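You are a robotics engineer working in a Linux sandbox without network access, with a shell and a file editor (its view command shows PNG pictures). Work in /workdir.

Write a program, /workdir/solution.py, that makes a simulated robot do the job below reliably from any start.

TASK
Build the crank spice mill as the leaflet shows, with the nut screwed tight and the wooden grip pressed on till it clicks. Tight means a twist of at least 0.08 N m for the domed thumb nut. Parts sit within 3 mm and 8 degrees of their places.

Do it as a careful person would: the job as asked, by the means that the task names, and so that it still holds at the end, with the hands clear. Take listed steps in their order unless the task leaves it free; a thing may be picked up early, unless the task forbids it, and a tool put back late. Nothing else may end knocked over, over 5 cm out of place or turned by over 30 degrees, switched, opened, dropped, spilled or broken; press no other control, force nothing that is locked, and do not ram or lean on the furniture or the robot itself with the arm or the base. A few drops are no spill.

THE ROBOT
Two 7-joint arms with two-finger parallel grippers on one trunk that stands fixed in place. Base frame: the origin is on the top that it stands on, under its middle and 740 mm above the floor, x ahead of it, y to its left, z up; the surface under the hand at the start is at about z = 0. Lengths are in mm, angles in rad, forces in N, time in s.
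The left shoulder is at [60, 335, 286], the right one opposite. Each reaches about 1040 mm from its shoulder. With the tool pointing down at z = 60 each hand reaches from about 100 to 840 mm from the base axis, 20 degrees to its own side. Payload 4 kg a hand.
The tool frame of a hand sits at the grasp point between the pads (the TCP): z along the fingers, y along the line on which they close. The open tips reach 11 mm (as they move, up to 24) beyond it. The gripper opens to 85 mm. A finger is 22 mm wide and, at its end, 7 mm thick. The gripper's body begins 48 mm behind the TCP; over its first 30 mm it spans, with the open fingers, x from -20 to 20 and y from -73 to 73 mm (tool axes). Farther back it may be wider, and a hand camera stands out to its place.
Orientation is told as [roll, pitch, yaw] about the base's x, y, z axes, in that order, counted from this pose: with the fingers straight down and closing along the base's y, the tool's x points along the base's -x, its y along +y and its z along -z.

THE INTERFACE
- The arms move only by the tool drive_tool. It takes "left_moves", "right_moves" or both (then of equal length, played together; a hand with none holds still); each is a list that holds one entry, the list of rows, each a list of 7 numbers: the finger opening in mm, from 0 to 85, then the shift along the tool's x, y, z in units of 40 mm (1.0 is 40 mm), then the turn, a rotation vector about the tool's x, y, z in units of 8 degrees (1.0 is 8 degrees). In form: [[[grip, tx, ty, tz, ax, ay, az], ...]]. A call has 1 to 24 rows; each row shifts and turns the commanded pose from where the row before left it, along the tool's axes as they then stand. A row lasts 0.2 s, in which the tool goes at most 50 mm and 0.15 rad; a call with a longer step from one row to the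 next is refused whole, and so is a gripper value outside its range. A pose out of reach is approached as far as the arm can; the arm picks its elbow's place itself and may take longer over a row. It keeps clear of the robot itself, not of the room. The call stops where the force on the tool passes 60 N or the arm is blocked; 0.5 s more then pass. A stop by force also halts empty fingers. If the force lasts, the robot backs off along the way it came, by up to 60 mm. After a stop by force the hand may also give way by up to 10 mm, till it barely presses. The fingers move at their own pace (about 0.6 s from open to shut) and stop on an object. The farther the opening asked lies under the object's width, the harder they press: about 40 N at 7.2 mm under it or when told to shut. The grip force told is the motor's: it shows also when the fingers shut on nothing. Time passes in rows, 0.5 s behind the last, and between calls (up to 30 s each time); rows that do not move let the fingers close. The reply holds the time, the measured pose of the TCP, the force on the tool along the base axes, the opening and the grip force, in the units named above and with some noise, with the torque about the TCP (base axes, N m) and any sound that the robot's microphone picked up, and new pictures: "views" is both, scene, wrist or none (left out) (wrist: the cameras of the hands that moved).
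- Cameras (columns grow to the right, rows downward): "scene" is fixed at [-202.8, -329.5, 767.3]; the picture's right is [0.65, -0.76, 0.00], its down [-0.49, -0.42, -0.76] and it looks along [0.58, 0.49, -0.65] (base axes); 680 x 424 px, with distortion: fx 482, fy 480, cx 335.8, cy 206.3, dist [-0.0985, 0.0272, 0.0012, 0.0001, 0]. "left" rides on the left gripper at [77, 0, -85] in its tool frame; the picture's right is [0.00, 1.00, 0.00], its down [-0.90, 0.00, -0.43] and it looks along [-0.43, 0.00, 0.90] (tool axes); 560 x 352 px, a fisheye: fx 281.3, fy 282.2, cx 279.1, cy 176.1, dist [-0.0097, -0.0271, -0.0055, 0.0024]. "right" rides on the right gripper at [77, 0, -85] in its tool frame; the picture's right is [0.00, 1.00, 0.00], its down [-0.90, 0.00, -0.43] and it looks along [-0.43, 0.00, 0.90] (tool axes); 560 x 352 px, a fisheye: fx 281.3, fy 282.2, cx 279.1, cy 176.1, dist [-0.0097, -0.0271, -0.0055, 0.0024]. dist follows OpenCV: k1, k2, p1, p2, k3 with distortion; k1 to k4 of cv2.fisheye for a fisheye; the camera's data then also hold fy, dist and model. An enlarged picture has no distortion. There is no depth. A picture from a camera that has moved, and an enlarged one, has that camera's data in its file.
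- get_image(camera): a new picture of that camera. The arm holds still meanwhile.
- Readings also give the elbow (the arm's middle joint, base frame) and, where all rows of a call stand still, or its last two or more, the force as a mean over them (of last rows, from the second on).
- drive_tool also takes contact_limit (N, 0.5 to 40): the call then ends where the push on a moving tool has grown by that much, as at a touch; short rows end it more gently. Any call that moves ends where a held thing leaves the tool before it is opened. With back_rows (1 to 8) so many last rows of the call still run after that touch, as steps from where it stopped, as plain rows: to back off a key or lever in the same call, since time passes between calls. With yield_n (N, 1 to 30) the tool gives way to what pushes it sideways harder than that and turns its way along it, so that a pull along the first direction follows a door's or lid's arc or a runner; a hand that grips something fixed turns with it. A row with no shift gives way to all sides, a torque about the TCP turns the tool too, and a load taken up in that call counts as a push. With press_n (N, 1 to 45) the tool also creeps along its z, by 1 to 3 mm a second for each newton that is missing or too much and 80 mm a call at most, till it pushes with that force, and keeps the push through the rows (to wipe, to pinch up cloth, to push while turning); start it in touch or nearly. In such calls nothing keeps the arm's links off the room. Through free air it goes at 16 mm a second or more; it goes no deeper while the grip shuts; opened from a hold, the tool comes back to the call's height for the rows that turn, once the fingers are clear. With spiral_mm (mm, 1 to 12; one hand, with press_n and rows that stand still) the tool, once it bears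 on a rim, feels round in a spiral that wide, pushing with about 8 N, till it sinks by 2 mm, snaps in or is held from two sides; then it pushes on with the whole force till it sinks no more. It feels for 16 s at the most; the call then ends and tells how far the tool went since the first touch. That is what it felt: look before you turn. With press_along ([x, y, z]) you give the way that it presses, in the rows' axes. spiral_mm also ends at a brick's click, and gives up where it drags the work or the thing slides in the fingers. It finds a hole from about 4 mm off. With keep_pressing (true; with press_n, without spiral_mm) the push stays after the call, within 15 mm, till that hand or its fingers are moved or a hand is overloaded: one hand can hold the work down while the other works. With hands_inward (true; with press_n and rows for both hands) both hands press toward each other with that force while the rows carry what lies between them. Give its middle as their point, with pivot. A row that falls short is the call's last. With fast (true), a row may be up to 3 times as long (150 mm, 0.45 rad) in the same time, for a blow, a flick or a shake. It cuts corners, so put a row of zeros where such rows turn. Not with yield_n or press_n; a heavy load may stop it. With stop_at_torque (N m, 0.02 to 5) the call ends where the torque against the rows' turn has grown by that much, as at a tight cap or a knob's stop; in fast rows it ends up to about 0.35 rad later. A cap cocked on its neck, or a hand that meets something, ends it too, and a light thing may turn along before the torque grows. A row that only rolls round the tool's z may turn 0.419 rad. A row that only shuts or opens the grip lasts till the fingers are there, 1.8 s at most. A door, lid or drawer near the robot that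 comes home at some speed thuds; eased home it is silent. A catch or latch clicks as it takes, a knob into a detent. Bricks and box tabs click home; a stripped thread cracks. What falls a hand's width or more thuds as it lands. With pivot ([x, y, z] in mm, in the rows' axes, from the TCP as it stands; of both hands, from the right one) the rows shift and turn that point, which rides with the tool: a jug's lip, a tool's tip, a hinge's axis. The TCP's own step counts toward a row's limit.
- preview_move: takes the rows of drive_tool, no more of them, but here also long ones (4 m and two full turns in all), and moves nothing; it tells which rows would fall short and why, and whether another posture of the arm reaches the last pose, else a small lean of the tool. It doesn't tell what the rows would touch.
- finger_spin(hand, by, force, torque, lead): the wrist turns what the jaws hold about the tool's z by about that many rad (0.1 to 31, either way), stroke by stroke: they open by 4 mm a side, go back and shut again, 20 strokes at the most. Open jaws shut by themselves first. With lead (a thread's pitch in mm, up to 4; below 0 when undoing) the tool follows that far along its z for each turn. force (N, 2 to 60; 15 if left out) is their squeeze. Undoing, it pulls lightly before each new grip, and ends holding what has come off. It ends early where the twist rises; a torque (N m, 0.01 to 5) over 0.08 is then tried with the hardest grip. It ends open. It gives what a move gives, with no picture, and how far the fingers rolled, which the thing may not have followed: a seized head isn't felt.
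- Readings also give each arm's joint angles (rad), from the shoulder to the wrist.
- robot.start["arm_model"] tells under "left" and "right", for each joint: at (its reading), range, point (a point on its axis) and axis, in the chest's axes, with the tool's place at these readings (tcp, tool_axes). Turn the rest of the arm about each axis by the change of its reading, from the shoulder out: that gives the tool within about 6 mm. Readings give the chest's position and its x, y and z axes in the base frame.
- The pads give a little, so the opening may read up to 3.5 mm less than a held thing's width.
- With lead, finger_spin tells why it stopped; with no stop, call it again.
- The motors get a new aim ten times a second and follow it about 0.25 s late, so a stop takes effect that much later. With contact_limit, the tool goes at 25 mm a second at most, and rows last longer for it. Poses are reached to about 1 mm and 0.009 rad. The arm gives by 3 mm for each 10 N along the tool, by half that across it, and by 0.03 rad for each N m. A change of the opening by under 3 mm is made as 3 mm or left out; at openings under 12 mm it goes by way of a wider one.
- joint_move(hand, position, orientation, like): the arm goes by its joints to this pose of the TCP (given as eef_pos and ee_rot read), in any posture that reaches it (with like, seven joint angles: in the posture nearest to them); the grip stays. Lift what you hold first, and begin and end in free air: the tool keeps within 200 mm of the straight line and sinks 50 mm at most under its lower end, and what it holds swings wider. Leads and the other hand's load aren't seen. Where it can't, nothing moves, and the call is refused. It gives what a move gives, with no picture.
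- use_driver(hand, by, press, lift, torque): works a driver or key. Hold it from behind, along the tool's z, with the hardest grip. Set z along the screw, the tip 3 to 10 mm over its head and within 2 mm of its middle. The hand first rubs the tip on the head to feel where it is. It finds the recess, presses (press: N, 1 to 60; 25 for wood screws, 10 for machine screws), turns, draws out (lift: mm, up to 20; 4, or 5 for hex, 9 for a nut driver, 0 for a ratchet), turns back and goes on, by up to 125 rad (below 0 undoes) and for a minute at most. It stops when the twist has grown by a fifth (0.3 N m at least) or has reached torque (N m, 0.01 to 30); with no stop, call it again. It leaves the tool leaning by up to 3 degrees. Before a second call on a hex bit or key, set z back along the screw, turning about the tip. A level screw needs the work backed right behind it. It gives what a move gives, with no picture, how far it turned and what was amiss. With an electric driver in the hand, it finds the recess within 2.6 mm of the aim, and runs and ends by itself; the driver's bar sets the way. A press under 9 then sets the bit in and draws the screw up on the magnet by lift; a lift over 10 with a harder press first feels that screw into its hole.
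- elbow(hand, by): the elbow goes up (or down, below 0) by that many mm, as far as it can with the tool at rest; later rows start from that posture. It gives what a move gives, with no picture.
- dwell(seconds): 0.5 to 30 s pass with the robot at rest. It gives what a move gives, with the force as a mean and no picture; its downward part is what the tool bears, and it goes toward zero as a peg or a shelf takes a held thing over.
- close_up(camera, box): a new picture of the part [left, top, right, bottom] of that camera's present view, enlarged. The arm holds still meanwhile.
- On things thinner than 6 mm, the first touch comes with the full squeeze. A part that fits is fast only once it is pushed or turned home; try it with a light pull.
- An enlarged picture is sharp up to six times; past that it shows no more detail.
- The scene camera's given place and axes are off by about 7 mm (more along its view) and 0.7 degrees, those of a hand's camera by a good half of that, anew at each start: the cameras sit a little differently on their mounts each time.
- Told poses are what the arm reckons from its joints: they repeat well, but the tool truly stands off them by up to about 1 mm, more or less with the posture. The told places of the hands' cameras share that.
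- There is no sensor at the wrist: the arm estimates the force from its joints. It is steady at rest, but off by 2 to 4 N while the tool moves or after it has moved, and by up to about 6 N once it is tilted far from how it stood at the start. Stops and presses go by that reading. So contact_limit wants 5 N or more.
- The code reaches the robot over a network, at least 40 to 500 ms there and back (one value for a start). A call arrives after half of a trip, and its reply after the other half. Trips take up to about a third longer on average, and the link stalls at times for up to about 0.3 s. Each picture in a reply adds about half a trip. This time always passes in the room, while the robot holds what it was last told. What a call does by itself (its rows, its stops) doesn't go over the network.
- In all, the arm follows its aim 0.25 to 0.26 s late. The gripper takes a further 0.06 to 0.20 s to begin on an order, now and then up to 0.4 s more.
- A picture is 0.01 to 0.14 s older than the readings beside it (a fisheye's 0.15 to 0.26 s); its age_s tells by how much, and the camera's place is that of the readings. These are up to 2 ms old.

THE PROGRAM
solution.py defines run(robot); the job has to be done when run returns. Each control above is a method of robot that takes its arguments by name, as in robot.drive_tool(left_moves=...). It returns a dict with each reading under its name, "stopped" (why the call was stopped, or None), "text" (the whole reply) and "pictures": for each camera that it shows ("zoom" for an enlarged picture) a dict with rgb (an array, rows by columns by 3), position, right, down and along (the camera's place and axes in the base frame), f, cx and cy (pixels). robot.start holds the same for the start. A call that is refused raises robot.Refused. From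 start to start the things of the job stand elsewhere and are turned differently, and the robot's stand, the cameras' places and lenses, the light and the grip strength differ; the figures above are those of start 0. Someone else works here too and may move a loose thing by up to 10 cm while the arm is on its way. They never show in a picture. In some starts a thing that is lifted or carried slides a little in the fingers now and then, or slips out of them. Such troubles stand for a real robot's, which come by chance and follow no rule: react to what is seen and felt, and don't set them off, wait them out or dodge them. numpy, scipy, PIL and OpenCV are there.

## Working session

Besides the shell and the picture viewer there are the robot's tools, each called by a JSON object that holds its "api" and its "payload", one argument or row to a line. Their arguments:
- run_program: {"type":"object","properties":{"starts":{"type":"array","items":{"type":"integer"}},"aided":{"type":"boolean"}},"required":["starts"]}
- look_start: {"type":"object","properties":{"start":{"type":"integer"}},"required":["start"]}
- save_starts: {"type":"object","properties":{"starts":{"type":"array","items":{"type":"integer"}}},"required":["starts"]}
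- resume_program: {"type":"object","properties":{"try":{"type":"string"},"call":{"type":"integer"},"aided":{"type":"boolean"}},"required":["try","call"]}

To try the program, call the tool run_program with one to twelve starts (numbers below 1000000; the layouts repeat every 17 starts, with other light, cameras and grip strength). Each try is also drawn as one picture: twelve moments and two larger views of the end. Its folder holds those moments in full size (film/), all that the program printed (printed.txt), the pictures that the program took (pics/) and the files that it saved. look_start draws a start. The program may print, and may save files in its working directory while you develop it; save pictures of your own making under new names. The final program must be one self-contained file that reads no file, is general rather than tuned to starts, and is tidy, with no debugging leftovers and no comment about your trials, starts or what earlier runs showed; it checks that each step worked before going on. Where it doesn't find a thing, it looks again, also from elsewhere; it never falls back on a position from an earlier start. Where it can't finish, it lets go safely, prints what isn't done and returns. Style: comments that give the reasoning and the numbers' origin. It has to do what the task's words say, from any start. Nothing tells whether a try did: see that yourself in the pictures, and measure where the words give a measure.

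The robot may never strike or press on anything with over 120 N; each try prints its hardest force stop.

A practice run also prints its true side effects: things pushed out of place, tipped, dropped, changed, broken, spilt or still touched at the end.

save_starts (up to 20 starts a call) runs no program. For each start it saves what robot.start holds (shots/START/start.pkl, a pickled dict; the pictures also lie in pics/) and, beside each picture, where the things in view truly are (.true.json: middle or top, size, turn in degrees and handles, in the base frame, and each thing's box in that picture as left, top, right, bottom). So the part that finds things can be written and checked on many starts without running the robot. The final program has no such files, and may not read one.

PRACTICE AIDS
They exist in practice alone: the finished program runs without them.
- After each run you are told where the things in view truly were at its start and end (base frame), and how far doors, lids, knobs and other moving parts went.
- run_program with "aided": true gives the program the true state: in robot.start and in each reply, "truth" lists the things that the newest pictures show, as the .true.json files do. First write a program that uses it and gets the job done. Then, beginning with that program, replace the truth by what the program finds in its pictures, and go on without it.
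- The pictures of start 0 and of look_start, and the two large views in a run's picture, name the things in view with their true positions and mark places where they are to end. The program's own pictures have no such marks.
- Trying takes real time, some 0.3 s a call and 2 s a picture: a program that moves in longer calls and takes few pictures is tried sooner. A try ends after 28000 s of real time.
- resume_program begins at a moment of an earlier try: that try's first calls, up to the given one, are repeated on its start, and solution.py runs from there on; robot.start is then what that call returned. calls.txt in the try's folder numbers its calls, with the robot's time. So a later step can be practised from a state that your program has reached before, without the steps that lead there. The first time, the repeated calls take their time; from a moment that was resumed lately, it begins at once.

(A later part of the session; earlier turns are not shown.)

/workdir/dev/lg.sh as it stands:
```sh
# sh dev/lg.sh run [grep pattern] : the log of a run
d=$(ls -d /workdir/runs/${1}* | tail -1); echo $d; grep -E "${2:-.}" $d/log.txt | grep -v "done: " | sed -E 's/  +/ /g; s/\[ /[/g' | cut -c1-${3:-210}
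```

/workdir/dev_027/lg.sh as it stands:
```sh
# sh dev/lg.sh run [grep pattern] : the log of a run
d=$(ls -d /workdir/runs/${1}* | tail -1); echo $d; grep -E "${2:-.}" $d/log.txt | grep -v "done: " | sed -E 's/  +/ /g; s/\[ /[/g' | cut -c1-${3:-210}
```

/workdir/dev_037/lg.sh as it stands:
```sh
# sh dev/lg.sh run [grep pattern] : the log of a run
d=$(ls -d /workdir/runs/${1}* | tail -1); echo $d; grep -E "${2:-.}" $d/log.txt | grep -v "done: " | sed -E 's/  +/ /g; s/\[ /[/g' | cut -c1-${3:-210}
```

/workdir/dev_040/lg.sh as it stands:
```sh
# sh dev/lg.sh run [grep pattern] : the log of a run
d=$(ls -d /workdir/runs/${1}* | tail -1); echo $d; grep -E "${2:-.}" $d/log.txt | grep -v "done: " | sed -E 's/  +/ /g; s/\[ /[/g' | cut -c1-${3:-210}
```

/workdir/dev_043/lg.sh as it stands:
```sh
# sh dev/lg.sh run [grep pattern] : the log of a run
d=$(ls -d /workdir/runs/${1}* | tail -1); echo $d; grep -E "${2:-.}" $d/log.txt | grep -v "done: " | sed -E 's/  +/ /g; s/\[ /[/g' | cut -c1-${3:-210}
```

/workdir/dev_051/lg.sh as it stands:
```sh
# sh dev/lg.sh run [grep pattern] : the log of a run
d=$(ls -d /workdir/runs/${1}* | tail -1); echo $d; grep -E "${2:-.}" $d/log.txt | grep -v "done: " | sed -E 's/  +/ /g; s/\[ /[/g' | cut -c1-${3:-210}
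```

{"api": "run_program", "payload": {
  "starts": [138,139,140,141,142,143,144,145,146,147,148,149]
}}

```text
start 138: the program ran to its end; ended at 1441 s after 651 calls; force stops 0; side effects: none; picture: runs/052_start138/film.png
truly, at the start (base frame, mm): mill body middle [370.0, -104.0, 43.0], turned -83.0 degrees; grounds drawer middle [287.0, 122.0, 24.0], turned -179.0 degrees; ring burr middle [149.0, 154.0, 15.0], turned -180.0 degrees; burr spindle middle [476.0, 80.0, 78.0], turned -90.0 degrees; brass hopper middle [406.0, 180.0, 29.0], turned -90.0 degrees; hopper cover middle [274.0, -316.0, 18.0], turned -88.0 degrees; spacer collar middle [401.0, -280.0, 10.0], turned -90.0 degrees; setting ring middle [401.0, -335.0, 9.0], turned -90.0 degrees; crank arm middle [511.0, -448.0, 12.0], turned 2.0 degrees; domed thumb nut middle [401.0, -393.0, 14.0], turned -90.0 degrees; crank grip middle [193.0, -397.0, 17.0], turned 105.0 degrees; leaflet middle [642.0, -111.0, 133.0], turned -91.0 degrees; crank tray middle [376.0, -335.0, 7.0], turned -90.0 degrees; burr tray middle [376.0, 130.0, 8.0], turned -90.0 degrees
truly, at the end (base frame, mm): mill body middle [369.0, -104.0, 43.0], turned -83.0 degrees; grounds drawer middle [349.0, -106.0, 32.0], turned -83.0 degrees; burr spindle middle [369.0, -104.0, 125.0], turned 4.0 degrees; brass hopper middle [368.0, -104.0, 111.0], turned -90.0 degrees; hopper cover middle [369.0, -103.0, 143.0], turned -58.0 degrees; spacer collar middle [369.0, -104.0, 162.0], turned 25.0 degrees; setting ring middle [369.0, -104.0, 174.0], turned 47.0 degrees; crank arm middle [372.0, -143.0, 187.0], turned -85.0 degrees; domed thumb nut middle [369.0, -104.0, 197.0], turned -119.0 degrees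; crank grip middle [376.0, -183.0, 194.0], turned -57.0 degrees; crank tray middle [376.0, -335.0, 7.0], turned -90.0 degrees
the mill is built

start 139: the program ran to its end; ended at 1494 s after 651 calls; force stops 0; side effects: none; picture: runs/052_start139/film.png
truly, at the start (base frame, mm): mill body middle [440.0, -131.0, 43.0], turned -73.0 degrees; grounds drawer middle [251.0, 50.0, 24.0], turned -93.0 degrees; ring burr middle [247.0, 155.0, 19.0], turned -93.0 degrees; burr spindle middle [431.0, 39.0, 78.0], turned -93.0 degrees; brass hopper middle [367.0, 143.0, 29.0], turned -93.0 degrees; hopper cover middle [305.0, -312.0, 17.0], turned -36.0 degrees; spacer collar middle [401.0, -280.0, 10.0], turned -90.0 degrees; setting ring middle [401.0, -335.0, 9.0], turned -90.0 degrees; crank arm middle [489.0, -314.0, 25.0], turned -84.0 degrees; domed thumb nut middle [401.0, -393.0, 14.0], turned -90.0 degrees; crank grip middle [207.0, -342.0, 17.0], turned -165.0 degrees; leaflet middle [636.0, -110.0, 133.0], turned -90.0 degrees; crank tray middle [376.0, -335.0, 7.0], turned -90.0 degrees; burr tray middle [334.0, 95.0, 8.0], turned -93.0 degrees
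truly, at the end (base frame, mm): mill body middle [402.0, -129.0, 43.0], turned -90.0 degrees; grounds drawer middle [382.0, -128.0, 32.0], turned -90.0 degrees; ring burr middle [401.0, -129.0, 83.0], turned 165.0 degrees; burr spindle middle [402.0, -129.0, 125.0], turned 88.0 degrees; brass hopper middle [402.0, -130.0, 111.0], turned -111.0 degrees; hopper cover middle [402.0, -129.0, 143.0], turned 38.0 degrees; setting ring middle [402.0, -129.0, 174.0], turned 38.0 degrees; crank arm middle [401.0, -169.0, 187.0], turned -91.0 degrees; domed thumb nut middle [401.0, -130.0, 197.0], turned -126.0 degrees; crank grip middle [400.0, -209.0, 194.0], turned 97.0 degrees; crank tray middle [376.0, -335.0, 7.0], turned -90.0 degrees
trouble: the cover is not where it was measured
the cover is not where it was
the mill is built

start 140: the program ran to its end; ended at 1573 s after 636 calls; force stops 0; side effects: none; picture: runs/052_start140/film.png
truly, at the start (base frame, mm): mill body middle [319.0, 71.0, 43.0], turned 83.0 degrees; grounds drawer middle [258.0, 306.0, 24.0], turned -96.0 degrees; ring burr middle [225.0, 426.0, 19.0], turned 105.0 degrees; burr spindle middle [437.0, 286.0, 78.0], turned -96.0 degrees; brass hopper middle [378.0, 393.0, 29.0], turned -96.0 degrees; hopper cover middle [289.0, -94.0, 17.0], turned 61.0 degrees; spacer collar middle [401.0, -80.0, 10.0], turned -90.0 degrees; setting ring middle [401.0, -135.0, 9.0], turned -90.0 degrees; crank arm middle [473.0, -144.0, 16.0], turned 0.0 degrees; domed thumb nut middle [401.0, -193.0, 14.0], turned -90.0 degrees; crank grip middle [141.0, -203.0, 17.0], turned 6.0 degrees; burr tray middle [343.0, 347.0, 8.0], turned -96.0 degrees; crank tray middle [376.0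, -135.0, 7.0], turned -90.0 degrees; leaflet middle [636.0, 90.0, 133.0], turned -90.0 degrees
truly, at the end (base frame, mm): mill body middle [400.0, 69.0, 43.0], turned -89.0 degrees; grounds drawer middle [381.0, 69.0, 32.0], turned -89.0 degrees; ring burr middle [400.0, 69.0, 83.0], turned 106.0 degrees; burr spindle middle [400.0, 69.0, 125.0], turned 179.0 degrees; brass hopper middle [400.0, 69.0, 111.0], turned -141.0 degrees; hopper cover middle [400.0, 70.0, 143.0], turned 165.0 degrees; spacer collar middle [400.0, 69.0, 162.0], turned -170.0 degrees; setting ring middle [400.0, 69.0, 174.0], turned -25.0 degrees; crank arm middle [401.0, 30.0, 187.0], turned -89.0 degrees; domed thumb nut middle [400.0, 69.0, 197.0], turned -137.0 degrees; crank grip middle [401.0, -10.0, 195.0], turned 98.0 degrees; burr tray middle [343.0, 347.0, 8.0], turned -96.0 degrees; crank tray middle [376.0, -136.0, 7.0], turned -90.0 degrees
the mill is built

start 141: the program ran to its end; ended at 1478 s after 699 calls; force stops 0; side effects: none; picture: runs/052_start141/film.png
truly, at the start (base frame, mm): mill body middle [291.0, 194.0, 43.0], turned -159.0 degrees; grounds drawer middle [196.0, 380.0, 24.0], turned -90.0 degrees; ring burr middle [4.0, 473.0, 15.0], turned 4.0 degrees; burr spindle middle [376.0, 380.0, 78.0], turned -90.0 degrees; brass hopper middle [306.0, 480.0, 29.0], turned -90.0 degrees; hopper cover middle [196.0, -5.0, 17.0], turned -90.0 degrees; spacer collar middle [301.0, 20.0, 10.0], turned -90.0 degrees; setting ring middle [301.0, -35.0, 9.0], turned -90.0 degrees; crank arm middle [233.0, 80.0, 14.0], turned 178.0 degrees; domed thumb nut middle [301.0, -93.0, 14.0], turned -90.0 degrees; crank grip middle [108.0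, 6.0, 17.0], turned 131.0 degrees; crank tray middle [276.0, -35.0, 7.0], turned -90.0 degrees; leaflet middle [542.0, 194.0, 133.0], turned -91.0 degrees; burr tray middle [276.0, 430.0, 8.0], turned -90.0 degrees
truly, at the end (base frame, mm): mill body middle [343.0, 193.0, 43.0], turned -90.0 degrees; grounds drawer middle [323.0, 193.0, 32.0], turned -90.0 degrees; ring burr middle [342.0, 194.0, 83.0], turned -131.0 degrees; burr spindle middle [342.0, 193.0, 125.0], turned 0.0 degrees; brass hopper middle [343.0, 194.0, 111.0], turned 0.0 degrees; hopper cover middle [343.0, 193.0, 143.0], turned 15.0 degrees; setting ring middle [343.0, 193.0, 174.0], turned 15.0 degrees; crank arm middle [343.0, 154.0, 187.0], turned -90.0 degrees; domed thumb nut middle [343.0, 193.0, 197.0], turned 176.0 degrees; crank grip middle [343.0, 114.0, 195.0], turned 112.0 degrees; burr tray middle [276.0, 430.0, 8.0], turned -90.0 degrees; crank tray middle [276.0, -35.0, 7.0], turned -90.0 degrees
the mill is built

start 142: the program ran to its end; ended at 1447 s after 635 calls; force stops 0; side effects: none; picture: runs/052_start142/film.png
truly, at the start (base frame, mm): mill body middle [407.0, -102.0, 43.0], turned -171.0 degrees; grounds drawer middle [296.0, 80.0, 24.0], turned -90.0 degrees; ring burr middle [168.0, 134.0, 15.0], turned 50.0 degrees; burr spindle middle [476.0, 80.0, 78.0], turned -90.0 degrees; brass hopper middle [406.0, 180.0, 29.0], turned -90.0 degrees; hopper cover middle [254.0, -307.0, 17.0], turned -19.0 degrees; spacer collar middle [375.0, -305.0, 10.0], turned -91.0 degrees; setting ring middle [373.0, -360.0, 9.0], turned -91.0 degrees; crank arm middle [464.0, -432.0, 24.0], turned -147.0 degrees; domed thumb nut middle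 [372.0, -418.0, 14.0], turned -91.0 degrees; crank grip middle [232.0, -423.0, 21.0], turned 135.0 degrees; leaflet middle [646.0, -123.0, 133.0], turned -91.0 degrees; burr tray middle [376.0, 130.0, 8.0], turned -90.0 degrees; crank tray middle [348.0, -360.0, 7.0], turned -91.0 degrees; leaflet middle [634.0, -90.0, 793.0], turned -90.0 degrees
truly, at the end (base frame, mm): mill body middle [402.0, -102.0, 43.0], turned -91.0 degrees; grounds drawer middle [382.0, -102.0, 32.0], turned -91.0 degrees; ring burr middle [402.0, -103.0, 83.0], turned -24.0 degrees; burr spindle middle [402.0, -102.0, 125.0], turned -1.0 degrees; brass hopper middle [401.0, -103.0, 111.0], turned -135.0 degrees; hopper cover middle [401.0, -102.0, 143.0], turned -80.0 degrees; spacer collar middle [402.0, -102.0, 162.0], turned -172.0 degrees; setting ring middle [402.0, -102.0, 174.0], turned 44.0 degrees; crank arm middle [402.0, -142.0, 187.0], turned -90.0 degrees; domed thumb nut middle [402.0, -102.0, 197.0], turned -104.0 degrees; crank grip middle [403.0, -182.0, 195.0], turned 125.0 degrees; crank tray middle [348.0, -360.0, 7.0], turned -91.0 degrees
the mill is built

start 143: the program ran to its end; ended at 1430 s after 675 calls; force stops 0; side effects: none; picture: runs/052_start143/film.png
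truly, at the start (base frame, mm): mill body middle [397.0, 95.0, 43.0], turned -125.0 degrees; grounds drawer middle [296.0, 332.0, 24.0], turned 176.0 degrees; ring burr middle [168.0, 340.0, 15.0], turned -129.0 degrees; burr spindle middle [476.0, 280.0, 78.0], turned -90.0 degrees; brass hopper middle [406.0, 380.0, 29.0], turned -90.0 degrees; hopper cover middle [296.0, -105.0, 17.0], turned -90.0 degrees; spacer collar middle [401.0, -80.0, 10.0], turned -90.0 degrees; setting ring middle [401.0, -135.0, 9.0], turned -90.0 degrees; crank arm middle [404.0, -51.0, 20.0], turned -169.0 degrees; domed thumb nut middle [401.0, -193.0, 14.0], turned -90.0 degrees; crank grip middle [142.0, -188.0, 17.0], turned -144.0 degrees; crank tray middle [376.0, -135.0, 7.0], turned -90.0 degrees; burr tray middle [376.0, 330.0, 8.0], turned -90.0 degrees; leaflet middle [645.0, 96.0, 133.0], turned -89.0 degrees
truly, at the end (base frame, mm): mill body middle [400.0, 96.0, 43.0], turned -91.0 degrees; grounds drawer middle [380.0, 96.0, 32.0], turned -91.0 degrees; ring burr middle [400.0, 96.0, 83.0], turned 156.0 degrees; burr spindle middle [400.0, 96.0, 125.0], turned 177.0 degrees; brass hopper middle [400.0, 96.0, 111.0], turned -119.0 degrees; hopper cover middle [399.0, 96.0, 143.0], turned 30.0 degrees; setting ring middle [399.0, 96.0, 174.0], turned 22.0 degrees; crank arm middle [397.0, 57.0, 187.0], turned -93.0 degrees; domed thumb nut middle [399.0, 96.0, 197.0], turned -142.0 degrees; crank grip middle [395.0, 17.0, 194.0], turned 119.0 degrees; burr tray middle [376.0, 330.0, 8.0], turned -90.0 degrees; crank tray middle [376.0, -135.0, 7.0], turned -90.0 degrees
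the mill is built

start 144: the program ran to its end; ended at 1466 s after 663 calls; force stops 0; side effects: none; picture: runs/052_start144/film.png
truly, at the start (base frame, mm): mill body middle [345.0, 169.0, 43.0], turned 67.0 degrees; grounds drawer middle [296.0, 380.0, 24.0], turned -90.0 degrees; ring burr middle [186.0, 423.0, 15.0], turned -162.0 degrees; burr spindle middle [476.0, 380.0, 78.0], turned -90.0 degrees; brass hopper middle [406.0, 480.0, 29.0], turned -90.0 degrees; hopper cover middle [296.0, -5.0, 17.0], turned -90.0 degrees; spacer collar middle [401.0, 20.0, 10.0], turned -90.0 degrees; setting ring middle [401.0, -35.0, 9.0], turned -90.0 degrees; crank arm middle [495.0, -104.0, 24.0], turned -117.0 degrees; domed thumb nut middle [401.0, -93.0, 14.0], turned -90.0 degrees; crank grip middle [187.0, -123.0, 17.0], turned 171.0 degrees; crank tray middle [376.0, -35.0, 7.0], turned -90.0 degrees; burr tray middle [376.0, 430.0, 8.0], turned -90.0 degrees; leaflet middle [644.0, 204.0, 133.0], turned -90.0 degrees
truly, at the end (base frame, mm): mill body middle [403.0, 170.0, 43.0], turned -90.0 degrees; grounds drawer middle [383.0, 170.0, 32.0], turned -90.0 degrees; ring burr middle [402.0, 170.0, 83.0], turned 166.0 degrees; burr spindle middle [403.0, 170.0, 125.0], turned 0.0 degrees; brass hopper middle [403.0, 170.0, 111.0], turned -120.0 degrees; hopper cover middle [403.0, 170.0, 143.0], turned 30.0 degrees; spacer collar middle [403.0, 170.0, 162.0], turned -15.0 degrees; setting ring middle [403.0, 169.0, 174.0], turned 46.0 degrees; crank arm middle [403.0, 130.0, 187.0], turned -91.0 degrees; domed thumb nut middle [403.0, 169.0, 197.0], turned 15.0 degrees; crank grip middle [402.0, 90.0, 194.0], turned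 -68.0 degrees; burr tray middle [376.0, 430.0, 8.0], turned -90.0 degrees; crank tray middle [376.0, -35.0, 7.0], turned -90.0 degrees
the mill is built

start 145: the program ran to its end; ended at 1577 s after 653 calls; force stops 0; side effects: none; picture: runs/052_start145/film.png
truly, at the start (base frame, mm): mill body middle [376.0, -83.0, 43.0], turned -9.0 degrees; grounds drawer middle [296.0, 80.0, 24.0], turned -90.0 degrees; ring burr middle [134.0, 54.0, 15.0], turned 151.0 degrees; burr spindle middle [476.0, 80.0, 78.0], turned -90.0 degrees; brass hopper middle [406.0, 180.0, 29.0], turned -90.0 degrees; hopper cover middle [257.0, -305.0, 17.0], turned -89.0 degrees; spacer collar middle [362.0, -278.0, 10.0], turned -89.0 degrees; setting ring middle [363.0, -333.0, 9.0], turned -89.0 degrees; crank arm middle [499.0, -380.0, 22.0], turned 10.0 degrees; domed thumb nut middle [364.0, -391.0, 14.0], turned -89.0 degrees; crank grip middle [249.0, -408.0, 21.0], turned -79.0 degrees; leaflet middle [636.0, -110.0, 133.0], turned -90.0 degrees; crank tray middle [338.0, -334.0, 7.0], turned -89.0 degrees; burr tray middle [376.0, 130.0, 8.0], turned -90.0 degrees
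truly, at the end (base frame, mm): mill body middle [400.0, -91.0, 43.0], turned -90.0 degrees; grounds drawer middle [381.0, -91.0, 32.0], turned -90.0 degrees; ring burr middle [400.0, -91.0, 83.0], turned 75.0 degrees; burr spindle middle [401.0, -91.0, 125.0], turned 180.0 degrees; brass hopper middle [400.0, -91.0, 111.0], turned -92.0 degrees; hopper cover middle [400.0, -91.0, 143.0], turned -77.0 degrees; spacer collar middle [400.0, -91.0, 162.0], turned -174.0 degrees; setting ring middle [400.0, -91.0, 174.0], turned -121.0 degrees; crank arm middle [401.0, -131.0, 187.0], turned -90.0 degrees; domed thumb nut middle [400.0, -92.0, 197.0], turned -112.0 degrees; crank grip middle [401.0, -171.0, 194.0], turned 161.0 degrees; crank tray middle [338.0, -334.0, 7.0], turned -89.0 degrees
trouble: the right hand fell 1 mm and 0.00 rad short (stopped in row 4 (right hand): the held thing left the t
the setting ring is not where it was
the mill is built

start 146: the program ran to its end; ended at 1427 s after 633 calls; force stops 0; side effects: none; picture: runs/052_start146/film.png
truly, at the start (base frame, mm): mill body middle [411.0, -142.0, 43.0], turned 25.0 degrees; grounds drawer middle [269.0, 60.0, 24.0], turned -81.0 degrees; ring burr middle [229.0, 147.0, 19.0], turned -157.0 degrees; burr spindle middle [446.0, 88.0, 78.0], turned -81.0 degrees; brass hopper middle [361.0, 176.0, 29.0], turned -81.0 degrees; hopper cover middle [292.0, -306.0, 17.0], turned -17.0 degrees; spacer collar middle [383.0, -298.0, 10.0], turned -88.0 degrees; setting ring middle [385.0, -353.0, 9.0], turned -88.0 degrees; crank arm middle [507.0, -422.0, 24.0], turned -38.0 degrees; domed thumb nut middle [386.0, -411.0, 14.0], turned -88.0 degrees; crank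 grip middle [237.0, -405.0, 21.0], turned 21.0 degrees; crank tray middle [360.0, -354.0, 7.0], turned -88.0 degrees; leaflet middle [632.0, -129.0, 133.0], turned -92.0 degrees; burr tray middle [340.0, 122.0, 8.0], turned -81.0 degrees
truly, at the end (base frame, mm): mill body middle [401.0, -142.0, 43.0], turned -91.0 degrees; grounds drawer middle [381.0, -141.0, 32.0], turned -91.0 degrees; ring burr middle [400.0, -142.0, 83.0], turned 129.0 degrees; burr spindle middle [400.0, -143.0, 125.0], turned -1.0 degrees; brass hopper middle [400.0, -142.0, 111.0], turned -111.0 degrees; hopper cover middle [400.0, -142.0, 143.0], turned -17.0 degrees; setting ring middle [400.0, -143.0, 174.0], turned 13.0 degrees; crank arm middle [400.0, -182.0, 187.0], turned -90.0 degrees; domed thumb nut middle [400.0, -143.0, 197.0], turned -120.0 degrees; crank grip middle [400.0, -222.0, 194.0], turned -85.0 degrees; crank tray middle [360.0, -354.0, 7.0], turned -88.0 degrees
the mill is built

start 147: the program ran to its end; ended at 1636 s after 760 calls; force stops 0; side effects: none; picture: runs/052_start147/film.png
truly, at the start (base frame, mm): mill body middle [371.0, 91.0, 43.0], turned 79.0 degrees; grounds drawer middle [197.0, 282.0, 24.0], turned -97.0 degrees; ring burr middle [199.0, 387.0, 19.0], turned -97.0 degrees; burr spindle middle [375.0, 260.0, 78.0], turned -97.0 degrees; brass hopper middle [318.0, 367.0, 29.0], turned -97.0 degrees; hopper cover middle [234.0, -135.0, 17.0], turned -166.0 degrees; spacer collar middle [351.0, -130.0, 10.0], turned -90.0 degrees; setting ring middle [351.0, -185.0, 9.0], turned -90.0 degrees; crank arm middle [366.0, -70.0, 12.0], turned -5.0 degrees; domed thumb nut middle [351.0, -243.0, 14.0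], turned -90.0 degrees; crank grip middle [156.0, -237.0, 17.0], turned 105.0 degrees; leaflet middle [586.0, 40.0, 133.0], turned -90.0 degrees; crank tray middle [326.0, -185.0, 7.0], turned -90.0 degrees; burr tray middle [282.0, 321.0, 8.0], turned -97.0 degrees
truly, at the end (base frame, mm): mill body middle [393.0, 92.0, 43.0], turned -91.0 degrees; grounds drawer middle [373.0, 92.0, 32.0], turned -91.0 degrees; burr spindle middle [394.0, 91.0, 125.0], turned 178.0 degrees; brass hopper middle [394.0, 92.0, 111.0], turned 54.0 degrees; hopper cover middle [394.0, 91.0, 143.0], turned 179.0 degrees; spacer collar middle [394.0, 92.0, 162.0], turned -94.0 degrees; setting ring middle [394.0, 91.0, 174.0], turned 32.0 degrees; crank arm middle [394.0, 52.0, 187.0], turned -91.0 degrees; domed thumb nut middle [394.0, 91.0, 197.0], turned -140.0 degrees; crank grip middle [393.0, 11.0, 194.0], turned -131.0 degrees; crank tray middle [326.0, -185.0, 7.0], turned -90.0 degrees; burr tray middle [282.0, 321.0, 8.0], turned -97.0 degrees
trouble: the collar is not where it was measured
the collar is not where it was
trouble: the right hand fell 99 mm and 1.08 rad short (stopped in row 3 (right hand): the held thing left the 
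the mill is built

start 148: the program ran to its end; ended at 1428 s after 715 calls; force stops 0; side effects: none; picture: runs/052_start148/film.png
truly, at the start (base frame, mm): mill body middle [330.0, 255.0, 43.0], turned 19.0 degrees; grounds drawer middle [236.0, 423.0, 24.0], turned -85.0 degrees; ring burr middle [203.0, 562.0, 19.0], turned 19.0 degrees; burr spindle middle [415.0, 440.0, 78.0], turned -85.0 degrees; brass hopper middle [336.0, 533.0, 29.0], turned -85.0 degrees; hopper cover middle [236.0, 68.0, 18.0], turned -119.0 degrees; spacer collar middle [351.0, 70.0, 10.0], turned -90.0 degrees; setting ring middle [351.0, 15.0, 9.0], turned -90.0 degrees; crank arm middle [364.0, 130.0, 12.0], turned 176.0 degrees; domed thumb nut middle [351.0, -43.0, 14.0], turned -90.0 degrees; crank grip middle [249.0, -61.0, 21.0], turned 171.0 degrees; crank tray middle [326.0, 15.0, 7.0], turned -90.0 degrees; burr tray middle [310.0, 480.0, 8.0], turned -85.0 degrees; leaflet middle [590.0, 204.0, 133.0], turned -90.0 degrees
truly, at the end (base frame, mm): mill body middle [392.0, 254.0, 43.0], turned -89.0 degrees; grounds drawer middle [373.0, 254.0, 32.0], turned -89.0 degrees; ring burr middle [392.0, 255.0, 83.0], turned 20.0 degrees; burr spindle middle [393.0, 253.0, 125.0], turned -4.0 degrees; brass hopper middle [393.0, 254.0, 111.0], turned -146.0 degrees; hopper cover middle [393.0, 253.0, 143.0], turned 31.0 degrees; setting ring middle [393.0, 253.0, 173.0], turned -135.0 degrees; crank arm middle [391.0, 213.0, 186.0], turned -94.0 degrees; domed thumb nut middle [239.0, 74.0, 14.0], turned 89.0 degrees; crank grip middle [249.0, -60.0, 21.0], turned 171.0 degrees; burr tray middle [310.0, 480.0, 8.0], turned -85.0 degrees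; crank tray middle [326.0, 16.0, 7.0], turned -90.0 degrees
trouble: the nut catches 5.6 mm over its seat
trouble: the nut catches 5.3 mm over its seat
trouble: the nut catches 6.0 mm over its seat
trouble: the nut catches 5.3 mm over its seat
trouble: the nut catches 5.5 mm over its seat
trouble: the nut catches 5.6 mm over its seat
not done: screw the nut tight; press the grip on; point the crank

start 149: the program ran to its end; ended at 1744 s after 670 calls; force stops 0; side effects: none; picture: runs/052_start149/film.png
truly, at the start (base frame, mm): mill body middle [371.0, -116.0, 43.0], turned -132.0 degrees; grounds drawer middle [253.0, 108.0, 24.0], turned -96.0 degrees; ring burr middle [282.0, 244.0, 19.0], turned 43.0 degrees; burr spindle middle [432.0, 88.0, 78.0], turned -96.0 degrees; brass hopper middle [373.0, 195.0, 29.0], turned -96.0 degrees; hopper cover middle [296.0, -305.0, 17.0], turned -90.0 degrees; spacer collar middle [401.0, -280.0, 10.0], turned -90.0 degrees; setting ring middle [401.0, -335.0, 9.0], turned -90.0 degrees; crank arm middle [394.0, -453.0, 12.0], turned -7.0 degrees; domed thumb nut middle [401.0, -393.0, 14.0], turned -90.0 degrees; crank grip middle [269.0, -410.0, 21.0], turned 165.0 degrees; leaflet middle [643.0, -146.0, 133.0], turned -90.0 degrees; burr tray middle [338.0, 149.0, 8.0], turned -96.0 degrees; crank tray middle [376.0, -335.0, 7.0], turned -90.0 degrees
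truly, at the end (base frame, mm): mill body middle [401.0, -112.0, 43.0], turned -91.0 degrees; grounds drawer middle [381.0, -111.0, 32.0], turned -91.0 degrees; ring burr middle [401.0, -113.0, 83.0], turned 59.0 degrees; burr spindle middle [400.0, -113.0, 125.0], turned 177.0 degrees; brass hopper middle [401.0, -113.0, 111.0], turned -95.0 degrees; hopper cover middle [401.0, -112.0, 143.0], turned -1.0 degrees; spacer collar middle [400.0, -113.0, 162.0], turned -171.0 degrees; setting ring middle [400.0, -113.0, 174.0], turned 38.0 degrees; crank arm middle [399.0, -152.0, 187.0], turned -92.0 degrees; domed thumb nut middle [400.0, -113.0, 197.0], turned -120.0 degrees; crank grip middle [398.0, -192.0, 194.0], turned 45.0 degrees; crank tray middle [376.0, -335.0, 7.0], turned -90.0 degrees
trouble: the cover is not where it was measured
the cover is not where it was
the mill is built
```

```bash
cd /workdir; for s in 138 139 140 141 142 143 144 145 146 147 148 149; do sh dev/lg.sh 052_start$s 'LEANT|STOP|trouble|SLID|SHORT' 200; done
```

```text
/workdir/runs/052_start138
[548 v110 1237s] STOP finger_spin the twist at the wrist rose to the torque asked for
[551 v110 1252s] STOP finger_spin the twist at the wrist rose to the torque asked for
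/workdir/runs/052_start139
[205 v58 467s] check ring burr 0.7 SLID [0.3 0.4 -0.6][0.5 0.5 -0. ] 
[278 v71 583s] check hopper 0.68 SLID [1. 1.9 -1.4][1.3 -0.9 0.1] 
[304 v75 636s] trouble: the cover is not where it was measured
[567 v114 1298s] STOP finger_spin the twist at the wrist rose to the torque asked for
[572 v114 1316s] STOP finger_spin the twist at the wrist rose to the torque asked for
[603 v123 1376s] check grip 0.56 SLID [0.5 -0.1 2.5][-0.3 1.5 0. ] 
/workdir/runs/052_start140
[545 v111 1346s] STOP finger_spin the twist at the wrist rose to the torque asked for
[550 v111 1363s] STOP finger_spin the twist at the wrist rose to the torque asked for
/workdir/runs/052_start141
[296 v77 553s] check hopper 0.62 SLID [-0.4 0.3 0.8][0.6 0.3 -0.1] 
[595 v117 1261s] STOP finger_spin the twist at the wrist rose to the torque asked for
[597 v117 1274s] STOP finger_spin the twist at the wrist rose to the torque asked for
/workdir/runs/052_start142
[542 v106 1247s] STOP finger_spin the twist at the wrist rose to the torque asked for
[545 v106 1262s] STOP finger_spin the twist at the wrist rose to the torque asked for
/workdir/runs/052_start143
[124 v46 256s] check drawer 0.58 SLID [0.1 -0.6 0.5][-0.5 -0.4 0.5] 
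[579 v115 1223s] STOP finger_spin the twist at the wrist rose to the torque asked for
[581 v115 1236s] STOP finger_spin the twist at the wrist rose to the torque asked for
/workdir/runs/052_start144
[570 v114 1266s] STOP finger_spin the twist at the wrist rose to the torque asked for
[575 v114 1284s] STOP finger_spin the twist at the wrist rose to the torque asked for
/workdir/runs/052_start145
[207 v61 511s] check ring burr 0.69 SLID [-0.1 0.1 -6.2][-0.1 0.1 0. ] 
[277 v74 640s] check hopper 0.67 SLID [2.5 3. -1.7][2.5 -2.1 0.1] 
[308 v79 700s] STOP drive_tool stopped in row 4 (right hand): the held thing left the tool; the commanded pose is now the measured one
[308 v79 700s] SHORT right [0.5 0.5 0.1 2.3 0.2 0.8 0.3] model [0.4 0.5 0. 2.3 0.2 0.8 0.2] goal [259.8 -301.6 70.8][179.6 25.7 44.6] [0.4 0.5 0. 2.3 0.2 0.8 0.2] time: 700.5 | right joints allow a tu
[308 v79 700s] trouble: the right hand fell 1 mm and 0.00 rad short (stopped in row 4 (right hand): the held thing left the tool; the commanded pose is now the measured one)
[565 v119 1371s] STOP finger_spin the twist at the wrist rose to the torque asked for
[570 v119 1390s] STOP finger_spin the twist at the wrist rose to the torque asked for
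/workdir/runs/052_start146
[419 v98 856s] check crank 0.66 SLID [0. -0. 0.2][-0.2 3.6 0. ] 
[545 v107 1234s] STOP finger_spin the twist at the wrist rose to the torque asked for
[547 v107 1248s] STOP finger_spin the twist at the wrist rose to the torque asked for
/workdir/runs/052_start147
[363 v90 716s] trouble: the collar is not where it was measured
[479 v114 943s] check crank 0.75 SLID [0.4 1.4 -2.9][-2. -0.5 -1.3] 
[508 v119 998s] STOP drive_tool stopped in row 3 (right hand): the held thing left the tool; the commanded pose is now the measured one
[508 v119 998s] SHORT right [1.3 0.5 0.1 1.9 -0.1 0.7 -1.6] model [1.2 0.5 0. 1.9 0. 0.7 -1.7] goal [294.4 65.6 170.7][-179.2 -0.2 32.5] [1. 0.5 0. 1.7 -0. 1. -0.5] time: 998.5 | right joints allow a 
[508 v119 998s] trouble: the right hand fell 99 mm and 1.08 rad short (stopped in row 3 (right hand): the held thing left the tool; the commanded pose is now the measured one)
[650 v136 1417s] STOP finger_spin the twist at the wrist rose to the torque asked for
[655 v136 1434s] STOP finger_spin the twist at the wrist rose to the torque asked for
/workdir/runs/052_start148
[532 v120 1075s] trouble: the nut catches 5.6 mm over its seat
[556 v124 1118s] trouble: the nut catches 5.3 mm over its seat
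[608 v135 1217s] trouble: the nut catches 6.0 mm over its seat
[624 v140 1251s] check nut 0.68 SLID [-0.1 0.1 -1. ][3.3 -4.8 -0.1] 
[635 v141 1266s] trouble: the nut catches 5.3 mm over its seat
[685 v152 1364s] trouble: the nut catches 5.5 mm over its seat
[706 v158 1406s] trouble: the nut catches 5.6 mm over its seat
/workdir/runs/052_start149
[204 v58 523s] check ring burr 0.67 SLID [0.2 -0. -0.6][0.3 -0.2 -0. ] 
[289 v75 704s] trouble: the cover is not where it was measured
[580 v120 1510s] STOP finger_spin the twist at the wrist rose to the torque asked for
[582 v120 1524s] STOP finger_spin the twist at the wrist rose to the torque asked for
[618 v129 1610s] check grip 0.61 SLID [-0.2 0.6 0.1][3.7 1.2 0. ] 
```

```bash
cd /workdir; sh dev/lg.sh 052_start148 '.' 200 | sed -n '/STEP 4/,$p' | head -130
```

```text
[251 v68 546s] STEP 4 real 724s
[258 v71 557s] inspect left spindle True [0.69] [414.6 440.2 5. ][0. 0. 7.] 
[258 v71 557s] grasp spindle left cost 0.25 [415. 437.1 157.6][180. 14.3 -83. ] open 20.9 strain 0.0
[270 v73 572s] held spindle w 6.0 [0.62] [415. 440.9 6. ][0.7 -0.3 6.7] J [0.2 0.4 0.1 2. -0.4 0.8 -1.3] 
[273 v74 579s] check spindle 0.6 
[274 v75 579s] entry [0.64] [392.8 253.9 0. ][0. 0. -88.7] 
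[281 v75 590s] lower True [394.5 253.2 87.7][-0.4 0.1 75. ] F [0.2 0.3 0. ]
[282 v75 592s] lower True [394.4 253. 87.1][-0.4 0.1 75. ] F [0.2 0.2 -1.8]
[283 v75 594s] lower False [394.1 253.2 64.3][-0.4 0.1 75. ] F [-1.6 -0.7 -0.8]
[289 v75 604s] lower True [393.1 254.1 51.8][0. -0.2 75. ] F [-1.6 0. 0.5]
[289 v75 604s] release spindle [393.1 254.1 51.8][0. -0.2 75. ] J [-0.1 0.4 0.1 1.8 -0. 1.2 -0. ]
[291 v75 607s] STEP 5 real 804s
[295 v77 616s] inspect left hopper True [0.69 0.68] [336.2 533.2 4. ][0. 0. 0.] 
[295 v77 616s] grasp hopper left cost 0.0 [368. 501.4 51.2][-161.1 0. 45. ] open 21.7 strain 0.0
[306 v79 632s] held hopper w 6.8 [0.66] [336.3 533.8 5. ][0. 1.1 0.4] J [-0. 0.7 -0.4 2. -0.1 0.6 0.5] 
[309 v80 640s] check hopper 0.69 
[310 v81 640s] entry [0.52] [392.9 253.7 0. ][0. 0. -88.7] 
[312 v81 648s] lower False [392.6 252.6 101.5][0. 0. -59.9] F [-0.5 0.7 0.3]
[318 v81 658s] lower True [393.4 253.9 85.7][0.3 -0.1 -60.3] F [0.5 1.1 0.4]
[318 v81 658s] release hopper [393.4 253.9 85.7][0.3 -0.1 -60.3] J [-0.7 0.4 -0. 2.1 -0.4 0.8 0.7]
[320 v81 661s] STEP 6 real 877s
[326 v83 676s] inspect left cover True [0.46 0.46] [236.2 68.1 4. ][0. 0. 0.] 
[326 v83 676s] grasp cover left cost 0.0 [236.2 68.1 42.9][-180. 0. -165.] open 39 strain 0.0
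[339 v85 693s] held cover w 23.2 [0.67] [235.7 69.5 5.6][1. -0.1 0. ] J [-0.8 0.5 0.2 2.3 -0.4 0.4 -1.5] 
[343 v86 712s] check cover 0.75 
[344 v87 712s] entry [0.69] [392.5 253.8 51. ][0. 0. 75.1] 
[351 v87 725s] lower False [392.5 253.7 177.2][0. -0.1 150. ] F [0.1 -0.4 0. ]
[357 v87 734s] lower False [392.3 254.4 138.8][0. -0.1 150. ] F [-1.6 -0.3 -0.5]
[363 v87 743s] lower False [393.2 254.1 129.7][-0.2 -0. 150. ] F [-1.4 0.4 3.2]
[363 v87 743s] release cover [393.2 254.1 129.7][-0.2 -0. 150. ] J [-0.5 0.3 -0.3 2.1 0.1 0.8 -0.2]
[365 v87 746s] STEP 7 real 1026s
[371 v89 768s] inspect left collar True [0.74 0.74] [352. 70.5 4. ][0. 0. 0.] 
[371 v89 768s] grasp collar left cost 0.25 [352. 73.6 32.1][180. 14.3 90. ] open 33 strain 0.0
[382 v91 791s] held collar w 18.0 [0.8] [353.8 70.8 4.8][0.1 0. 0. ] J [-0.5 0.6 0.1 2.2 0.7 0.2 1.4] 
[386 v92 802s] check collar 0.8 
[387 v93 802s] entry [0.82] [392.7 254.3 51. ][0. 0. 73.6] 
[394 v93 815s] lower False [393. 254. 175.4][-0.2 0. -120. ] F [-0.4 0.9 0.2]
[400 v93 826s] lower True [392.5 253.8 156.7][-0.1 0.1 -120. ] F [-2.5 2.2 2.2]
[400 v93 826s] release collar [392.5 253.8 156.7][-0.1 0.1 -120. ] J [-0.3 0.4 -0. 1.8 -0.1 1.2 -0.2]
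[402 v93 828s] STEP 8 real 1158s
[407 v95 839s] inspect left setting ring True [0.69 0.69] [351.6 15. 4. ][0. 0. 0.] 
[407 v95 839s] grasp setting ring left cost 0.0 [351.6 15. 28.6][180. 0. 30.] open 50 strain 0.0
[416 v97 852s] held setting ring w 36.0 [0.75] [352.5 14.9 5.2][0.4 -0.8 0.1] J [-0.8 0.7 -0. 1.9 -0. 0.5 1.3] 
[419 v98 859s] check setting ring 0.74 
[420 v99 859s] entry [0.75] [392.5 254.4 51. ][0. 0. 74.5] 
[427 v99 873s] lower False [392.6 254.3 176.3][0.1 -0.1 -45.2] F [-1.5 1.3 -1.4]
[433 v99 881s] lower True [392.5 254.7 167.8][0.1 -0.1 -45.3] F [-2.4 0.7 1.7]
[433 v99 881s] release setting ring [392.5 254.7 167.8][0.1 -0.1 -45.3] J [-0.3 0.2 -0.1 2. 0. 0.9 -0.1]
[435 v99 884s] STEP 9 real 1242s
[442 v102 901s] inspect left crank True [0.69 0.64 0.74] [402.5 126.2 0.9][0.3 0.4 175.5] 
[442 v102 901s] grasp crank left cost 0.97 [324.5 132.4 31.4][-179.6 -0.3 -94.5] open 21.0 strain 0.0
[452 v104 922s] held crank w 6.0 [0.54] [401.8 126. 0.8][4.7 2.1 174.1] J [-0.5 0.6 0.1 2.2 -0.3 0.3 -0.8] 
[455 v105 929s] check crank 0.63 
[457 v105 934s] lower False [308.9 73. 4.2][-0.1 0.1 179.8] F [-1.3 1.3 1.1]
[457 v105 934s] release crank [308.9 73. 4.2][-0.1 0.1 179.8] J [-0.9 0.6 0.1 2.2 -0.2 0.4 -0.3]
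[465 v108 952s] inspect left crank True [0.73 0.74 0.73] [309.9 73.5 4.7][0.8 0.1 -177.5] 
[465 v108 952s] grasp crank left cost 0.89 [269. 72.1 31.3][179.2 14.2 2.3] open 26.6 strain 0.0
[477 v110 974s] held crank w 12.0 [0.77] [309.8 72.3 4.5][0. -0.1 -177.6] J [-0.7 0.7 -0. 2.1 0.4 0.6 0.4] 
[480 v111 982s] check crank 0.76 
[481 v112 982s] entry [0.77] [393.7 254.6 51. ][0. 0. 72.5] 
[486 v112 991s] lower False [393.8 254.4 189.5][0.1 -0.2 -107.8] F [-1.1 0.2 0.6]
[491 v112 1001s] lower False [394.5 254.6 178.1][-0.1 0.1 -107.6] F [-1. 1.1 3. ]
[495 v112 1006s] release crank [393. 254. 179.3][-0. -0.1 -90.3] J [-0.6 0.2 -0.5 2.1 0.4 0.9 1.3]
[497 v112 1009s] STEP 10 real 1412s
[502 v114 1023s] crank [0.68 0.52] [393.1 252.6 179.4][-1. 6.8 -93.6] 
[507 v116 1035s] inspect left nut True [0.52 0.62] [350.8 -42.6 4. ][0. 0. 0.] 
[507 v116 1035s] grasp nut left cost 0.0 [350.8 -42.6 29.5][-180. 0. -135.] open 38.3 strain 0.0
[517 v118 1048s] held nut w 23.2 [0.69] [350.5 -41.7 3.4][-0.8 0.8 -0. ] J [-0.7 0.8 0.3 1.8 -0.3 0.7 -1.2] 
[521 v119 1059s] check nut 0.7 
[522 v120 1059s] entry [0.45] [392.1 257. 51. ][0. 0. 165.4] 
[529 v120 1070s] lower True [393.1 257.3 197.9][-0.2 -0.2 120.1] F [1. 0.9 1.6]
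[530 v120 1072s] lower True [392.8 257.1 197.9][-0.2 -0.2 120.1] F [0. 1. 0.7]
[531 v120 1074s] lower True [392.9 257.2 197.9][-0.2 -0.2 120.1] F [0.8 0.9 0.2]
[532 v120 1075s] trouble: the nut catches 5.6 mm over its seat
[532 v120 1075s] at sink < put_on < screw_nut_on < attempt [('left', '[392.2 257.8 232.5][-179.7 0. -14.9]', 23.2), ('right', '[372.5 -225.7 244.6][179.8 -0.1 18.6]', 84.8)]
[532 v120 1075s] load nut [392. 257.4 207. ][-0.2 -0.2 120.1] 
[535 v120 1081s] berth left [296. 559.9 244.3][179.9 0.2 44.1] [0.3 0.1 -0.6 2. 0.1 1.1 -0.1]
[539 v121 1088s] berth left [296. 559.9 244.3][179.8 0.2 44.1] [0.3 0.1 -0.6 2. 0.1 1.1 -0.1]
[541 v122 1093s] crank [0.51 0.63] [393. 252.4 179.4][-0.6 6.6 -93.6] 
[545 v123 1103s] check nut 0.71 
[546 v124 1103s] entry [0.5] [391.4 257.1 51. ][0. 0. -174.1] 
[553 v124 1114s] lower True [392.2 257.5 197.7][0.2 0. 119.9] F [-1.2 -0.5 1. ]
[554 v124 1116s] lower True [392.2 257.3 197.7][0.2 0. 119.9] F [-1.7 0.2 0.9]
[555 v124 1117s] lower True [392. 257.6 197.6][0.2 0. 119.9] F [-0.9 -0.2 1.5]
[556 v124 1118s] trouble: the nut catches 5.3 mm over its seat
[556 v124 1118s] at sink < put_on < screw_nut_on < attempt [('left', '[392.2 257.5 233.7][179.8 0.1 -15. ]', 23.2), ('right', '[373.3 -225.7 244.5][-179.7 -0.1 18.7]', 84.8)]
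[556 v124 1118s] load nut [391.9 256.9 208.2][0.2 0. 120. ] 
[562 v125 1133s] check nut 0.72 
[564 v125 1138s] lower False [360.2 433.5 4.5][-0. 0.3 -119.9] F [-0.2 -0.7 0.8]
[564 v125 1138s] release nut [360.2 433.5 4.5][-0. 0.3 -119.9] J [0.1 0.6 -0.3 2.3 0.5 0.3 1. ]
[572 v127 1153s] inspect left body True [0.51 0.58] [392.8 254.2 0. ][0. 0. -88.5] 
[576 v129 1162s] crank [0.68 0.53] [392.9 252.6 180. ][-0.5 7.2 -93.6] 
[580 v131 1170s] inspect left nut True [0.55 0.67] [360. 433.5 4. ][0. 0. -120.] 
[580 v131 1170s] grasp nut left cost 0.0 [360. 433.5 29.5][-180. 0. -90.] open 38.3 strain 0.0
[594 v133 1193s] held nut w 24.0 [0.67] [359.1 433.6 4.5][-1.7 3.1 -119.8] J [0.6 0.6 0.3 2.3 -0.6 0.3 -1.3] 
[597 v134 1201s] check nut 0.68 
[598 v135 1201s] entry [0.48] [390.7 257.5 51. ][0. 0. -101.5] 
[605 v135 1212s] lower True [391.4 257.4 198.3][-0.2 0. -45. ] F [-0.1 0.4 0.7]
[606 v135 1214s] lower True [391.3 257.1 198.3][-0.2 0. -45. ] F [-1.1 -0.1 1.5]
[607 v135 1216s] lower True [391.3 257.3 198.3][-0.1 -0.1 -45. ] F [-0.9 -0.2 1.5]
[608 v135 1217s] trouble: the nut catches 6.0 mm over its seat
[608 v135 1217s] at sink < put_on < screw_nut_on < attempt [('left', '[390.9 257.9 232.9][179.9 0. -15. ]', 24.0), ('right', '[373.2 -225.5 244.7][-179.7 -0.1 18.7]', 84.8)]
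[608 v135 1217s] load nut [391.1 257.3 207.4][-0.1 -0.1 -45. ] 
[611 v135 1223s] berth left [296. 559.8 245.9][-179.8 0. 44.1] [0.8 0.1 0. 1.9 -0. 1.1 0. ]
[614 v136 1229s] berth left [296.3 559.6 245.8][-179.9 0. 44.1] [0.8 0.1 0. 1.9 -0. 1.1 0. ]
[616 v137 1231s] inspect right body True [0.46 0.47] [392.8 252.9 0. ][0. 0. -88.7] 
[616 v137 1231s] berth left [296.3 559.6 245.9][-179.9 0. 44.1] [0.8 0.1 0. 1.9 -0. 1.1 0. ]
[618 v138 1236s] berth left [296.3 559.6 245.8][-179.9 0. 44.1] [0.8 0.1 0. 1.9 -0. 1.1 0. ]
[620 v139 1241s] crank [0.52 0.63] [392.9 252.3 179.8][-0.6 7.2 -93.6] 
[624 v140 1251s] check nut 0.68 SLID [-0.1 0.1 -1. ][3.3 -4.8 -0.1] 
[625 v141 1251s] entry [0.45] [390.9 257. 51. ][0. 0. -84.9] 
[632 v141 1262s] lower True [390.8 257.5 197.6][-0. -0.2 -44.9] F [-1.5 1.7 1.1]
[633 v141 1263s] lower True [391.3 257.3 197.6][-0. -0.2 -44.9] F [-1.3 1.7 0.6]
[634 v141 1265s] lower True [391.9 257.5 197.6][0.1 -0.3 -44.9] F [-0.6 1.6 1. ]
[635 v141 1266s] trouble: the nut catches 5.3 mm over its seat
[635 v141 1266s] at sink < put_on < screw_nut_on < attempt [('left', '[392.8 257.1 234.2][179.8 5.9 -14.9]', 24.0), ('right', '[373.2 -225.6 245.6][179.9 0.1 18.4]', 84.8)]
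[635 v141 1266s] load nut [390.3 257.3 207.8][0.2 0.2 -44.9] 
[637 v141 1271s] berth left [296.2 560.7 247.4][-179.5 0. 44. ] [0.8 0.1 0. 1.9 -0. 1.1 0. ]
[640 v142 1277s] berth left [296.3 560.5 247.3][-179.5 -0.1 43.9] [0.8 0.1 0. 1.9 -0. 1.1 0. ]
[642 v143 1279s] inspect right body True [0.44 0.41] [393. 252.6 0. ][0. 0. -88.7] 
[642 v143 1279s] berth left [296.4 560.5 247.4][-179.5 -0.1 43.9] [0.8 0.1 0. 1.9 -0. 1.1 0. ]
[644 v144 1284s] berth left [296.4 560.4 247.4][-179.5 -0.1 43.9] [0.8 0.1 0. 1.9 -0. 1.1 0. ]
[646 v145 1289s] crank [0.51 0.62] [393.9 252.3 180. ][-0.9 7.4 -93.7] 
[651 v146 1304s] check nut 0.71 
[653 v146 1309s] lower False [239.6 72.9 4.1][0.1 0.2 -0.1] F [-1.3 1.3 2.9]
[653 v146 1309s] release nut [239.6 72.9 4.1][0.1 0.2 -0.1] J [-0.8 0.6 0.2 2.3 -0.4 0.3 1.9]
[661 v148 1326s] inspect left nut True [0.56 0.65] [238.9 73.7 4. ][0. 0. 0.] 
[661 v148 1326s] grasp nut left cost 0.0 [238.9 73.7 29.5][-180. 0. -135.] open 38.3 strain 0.0
[670 v150 1339s] held nut w 23.2 [0.74] [239. 74.4 2.9][-1.4 1.1 -0. ] J [-0.7 0.6 0.3 2.3 -0.6 0.3 -0.8] 
[674 v151 1349s] check nut 0.71 
```

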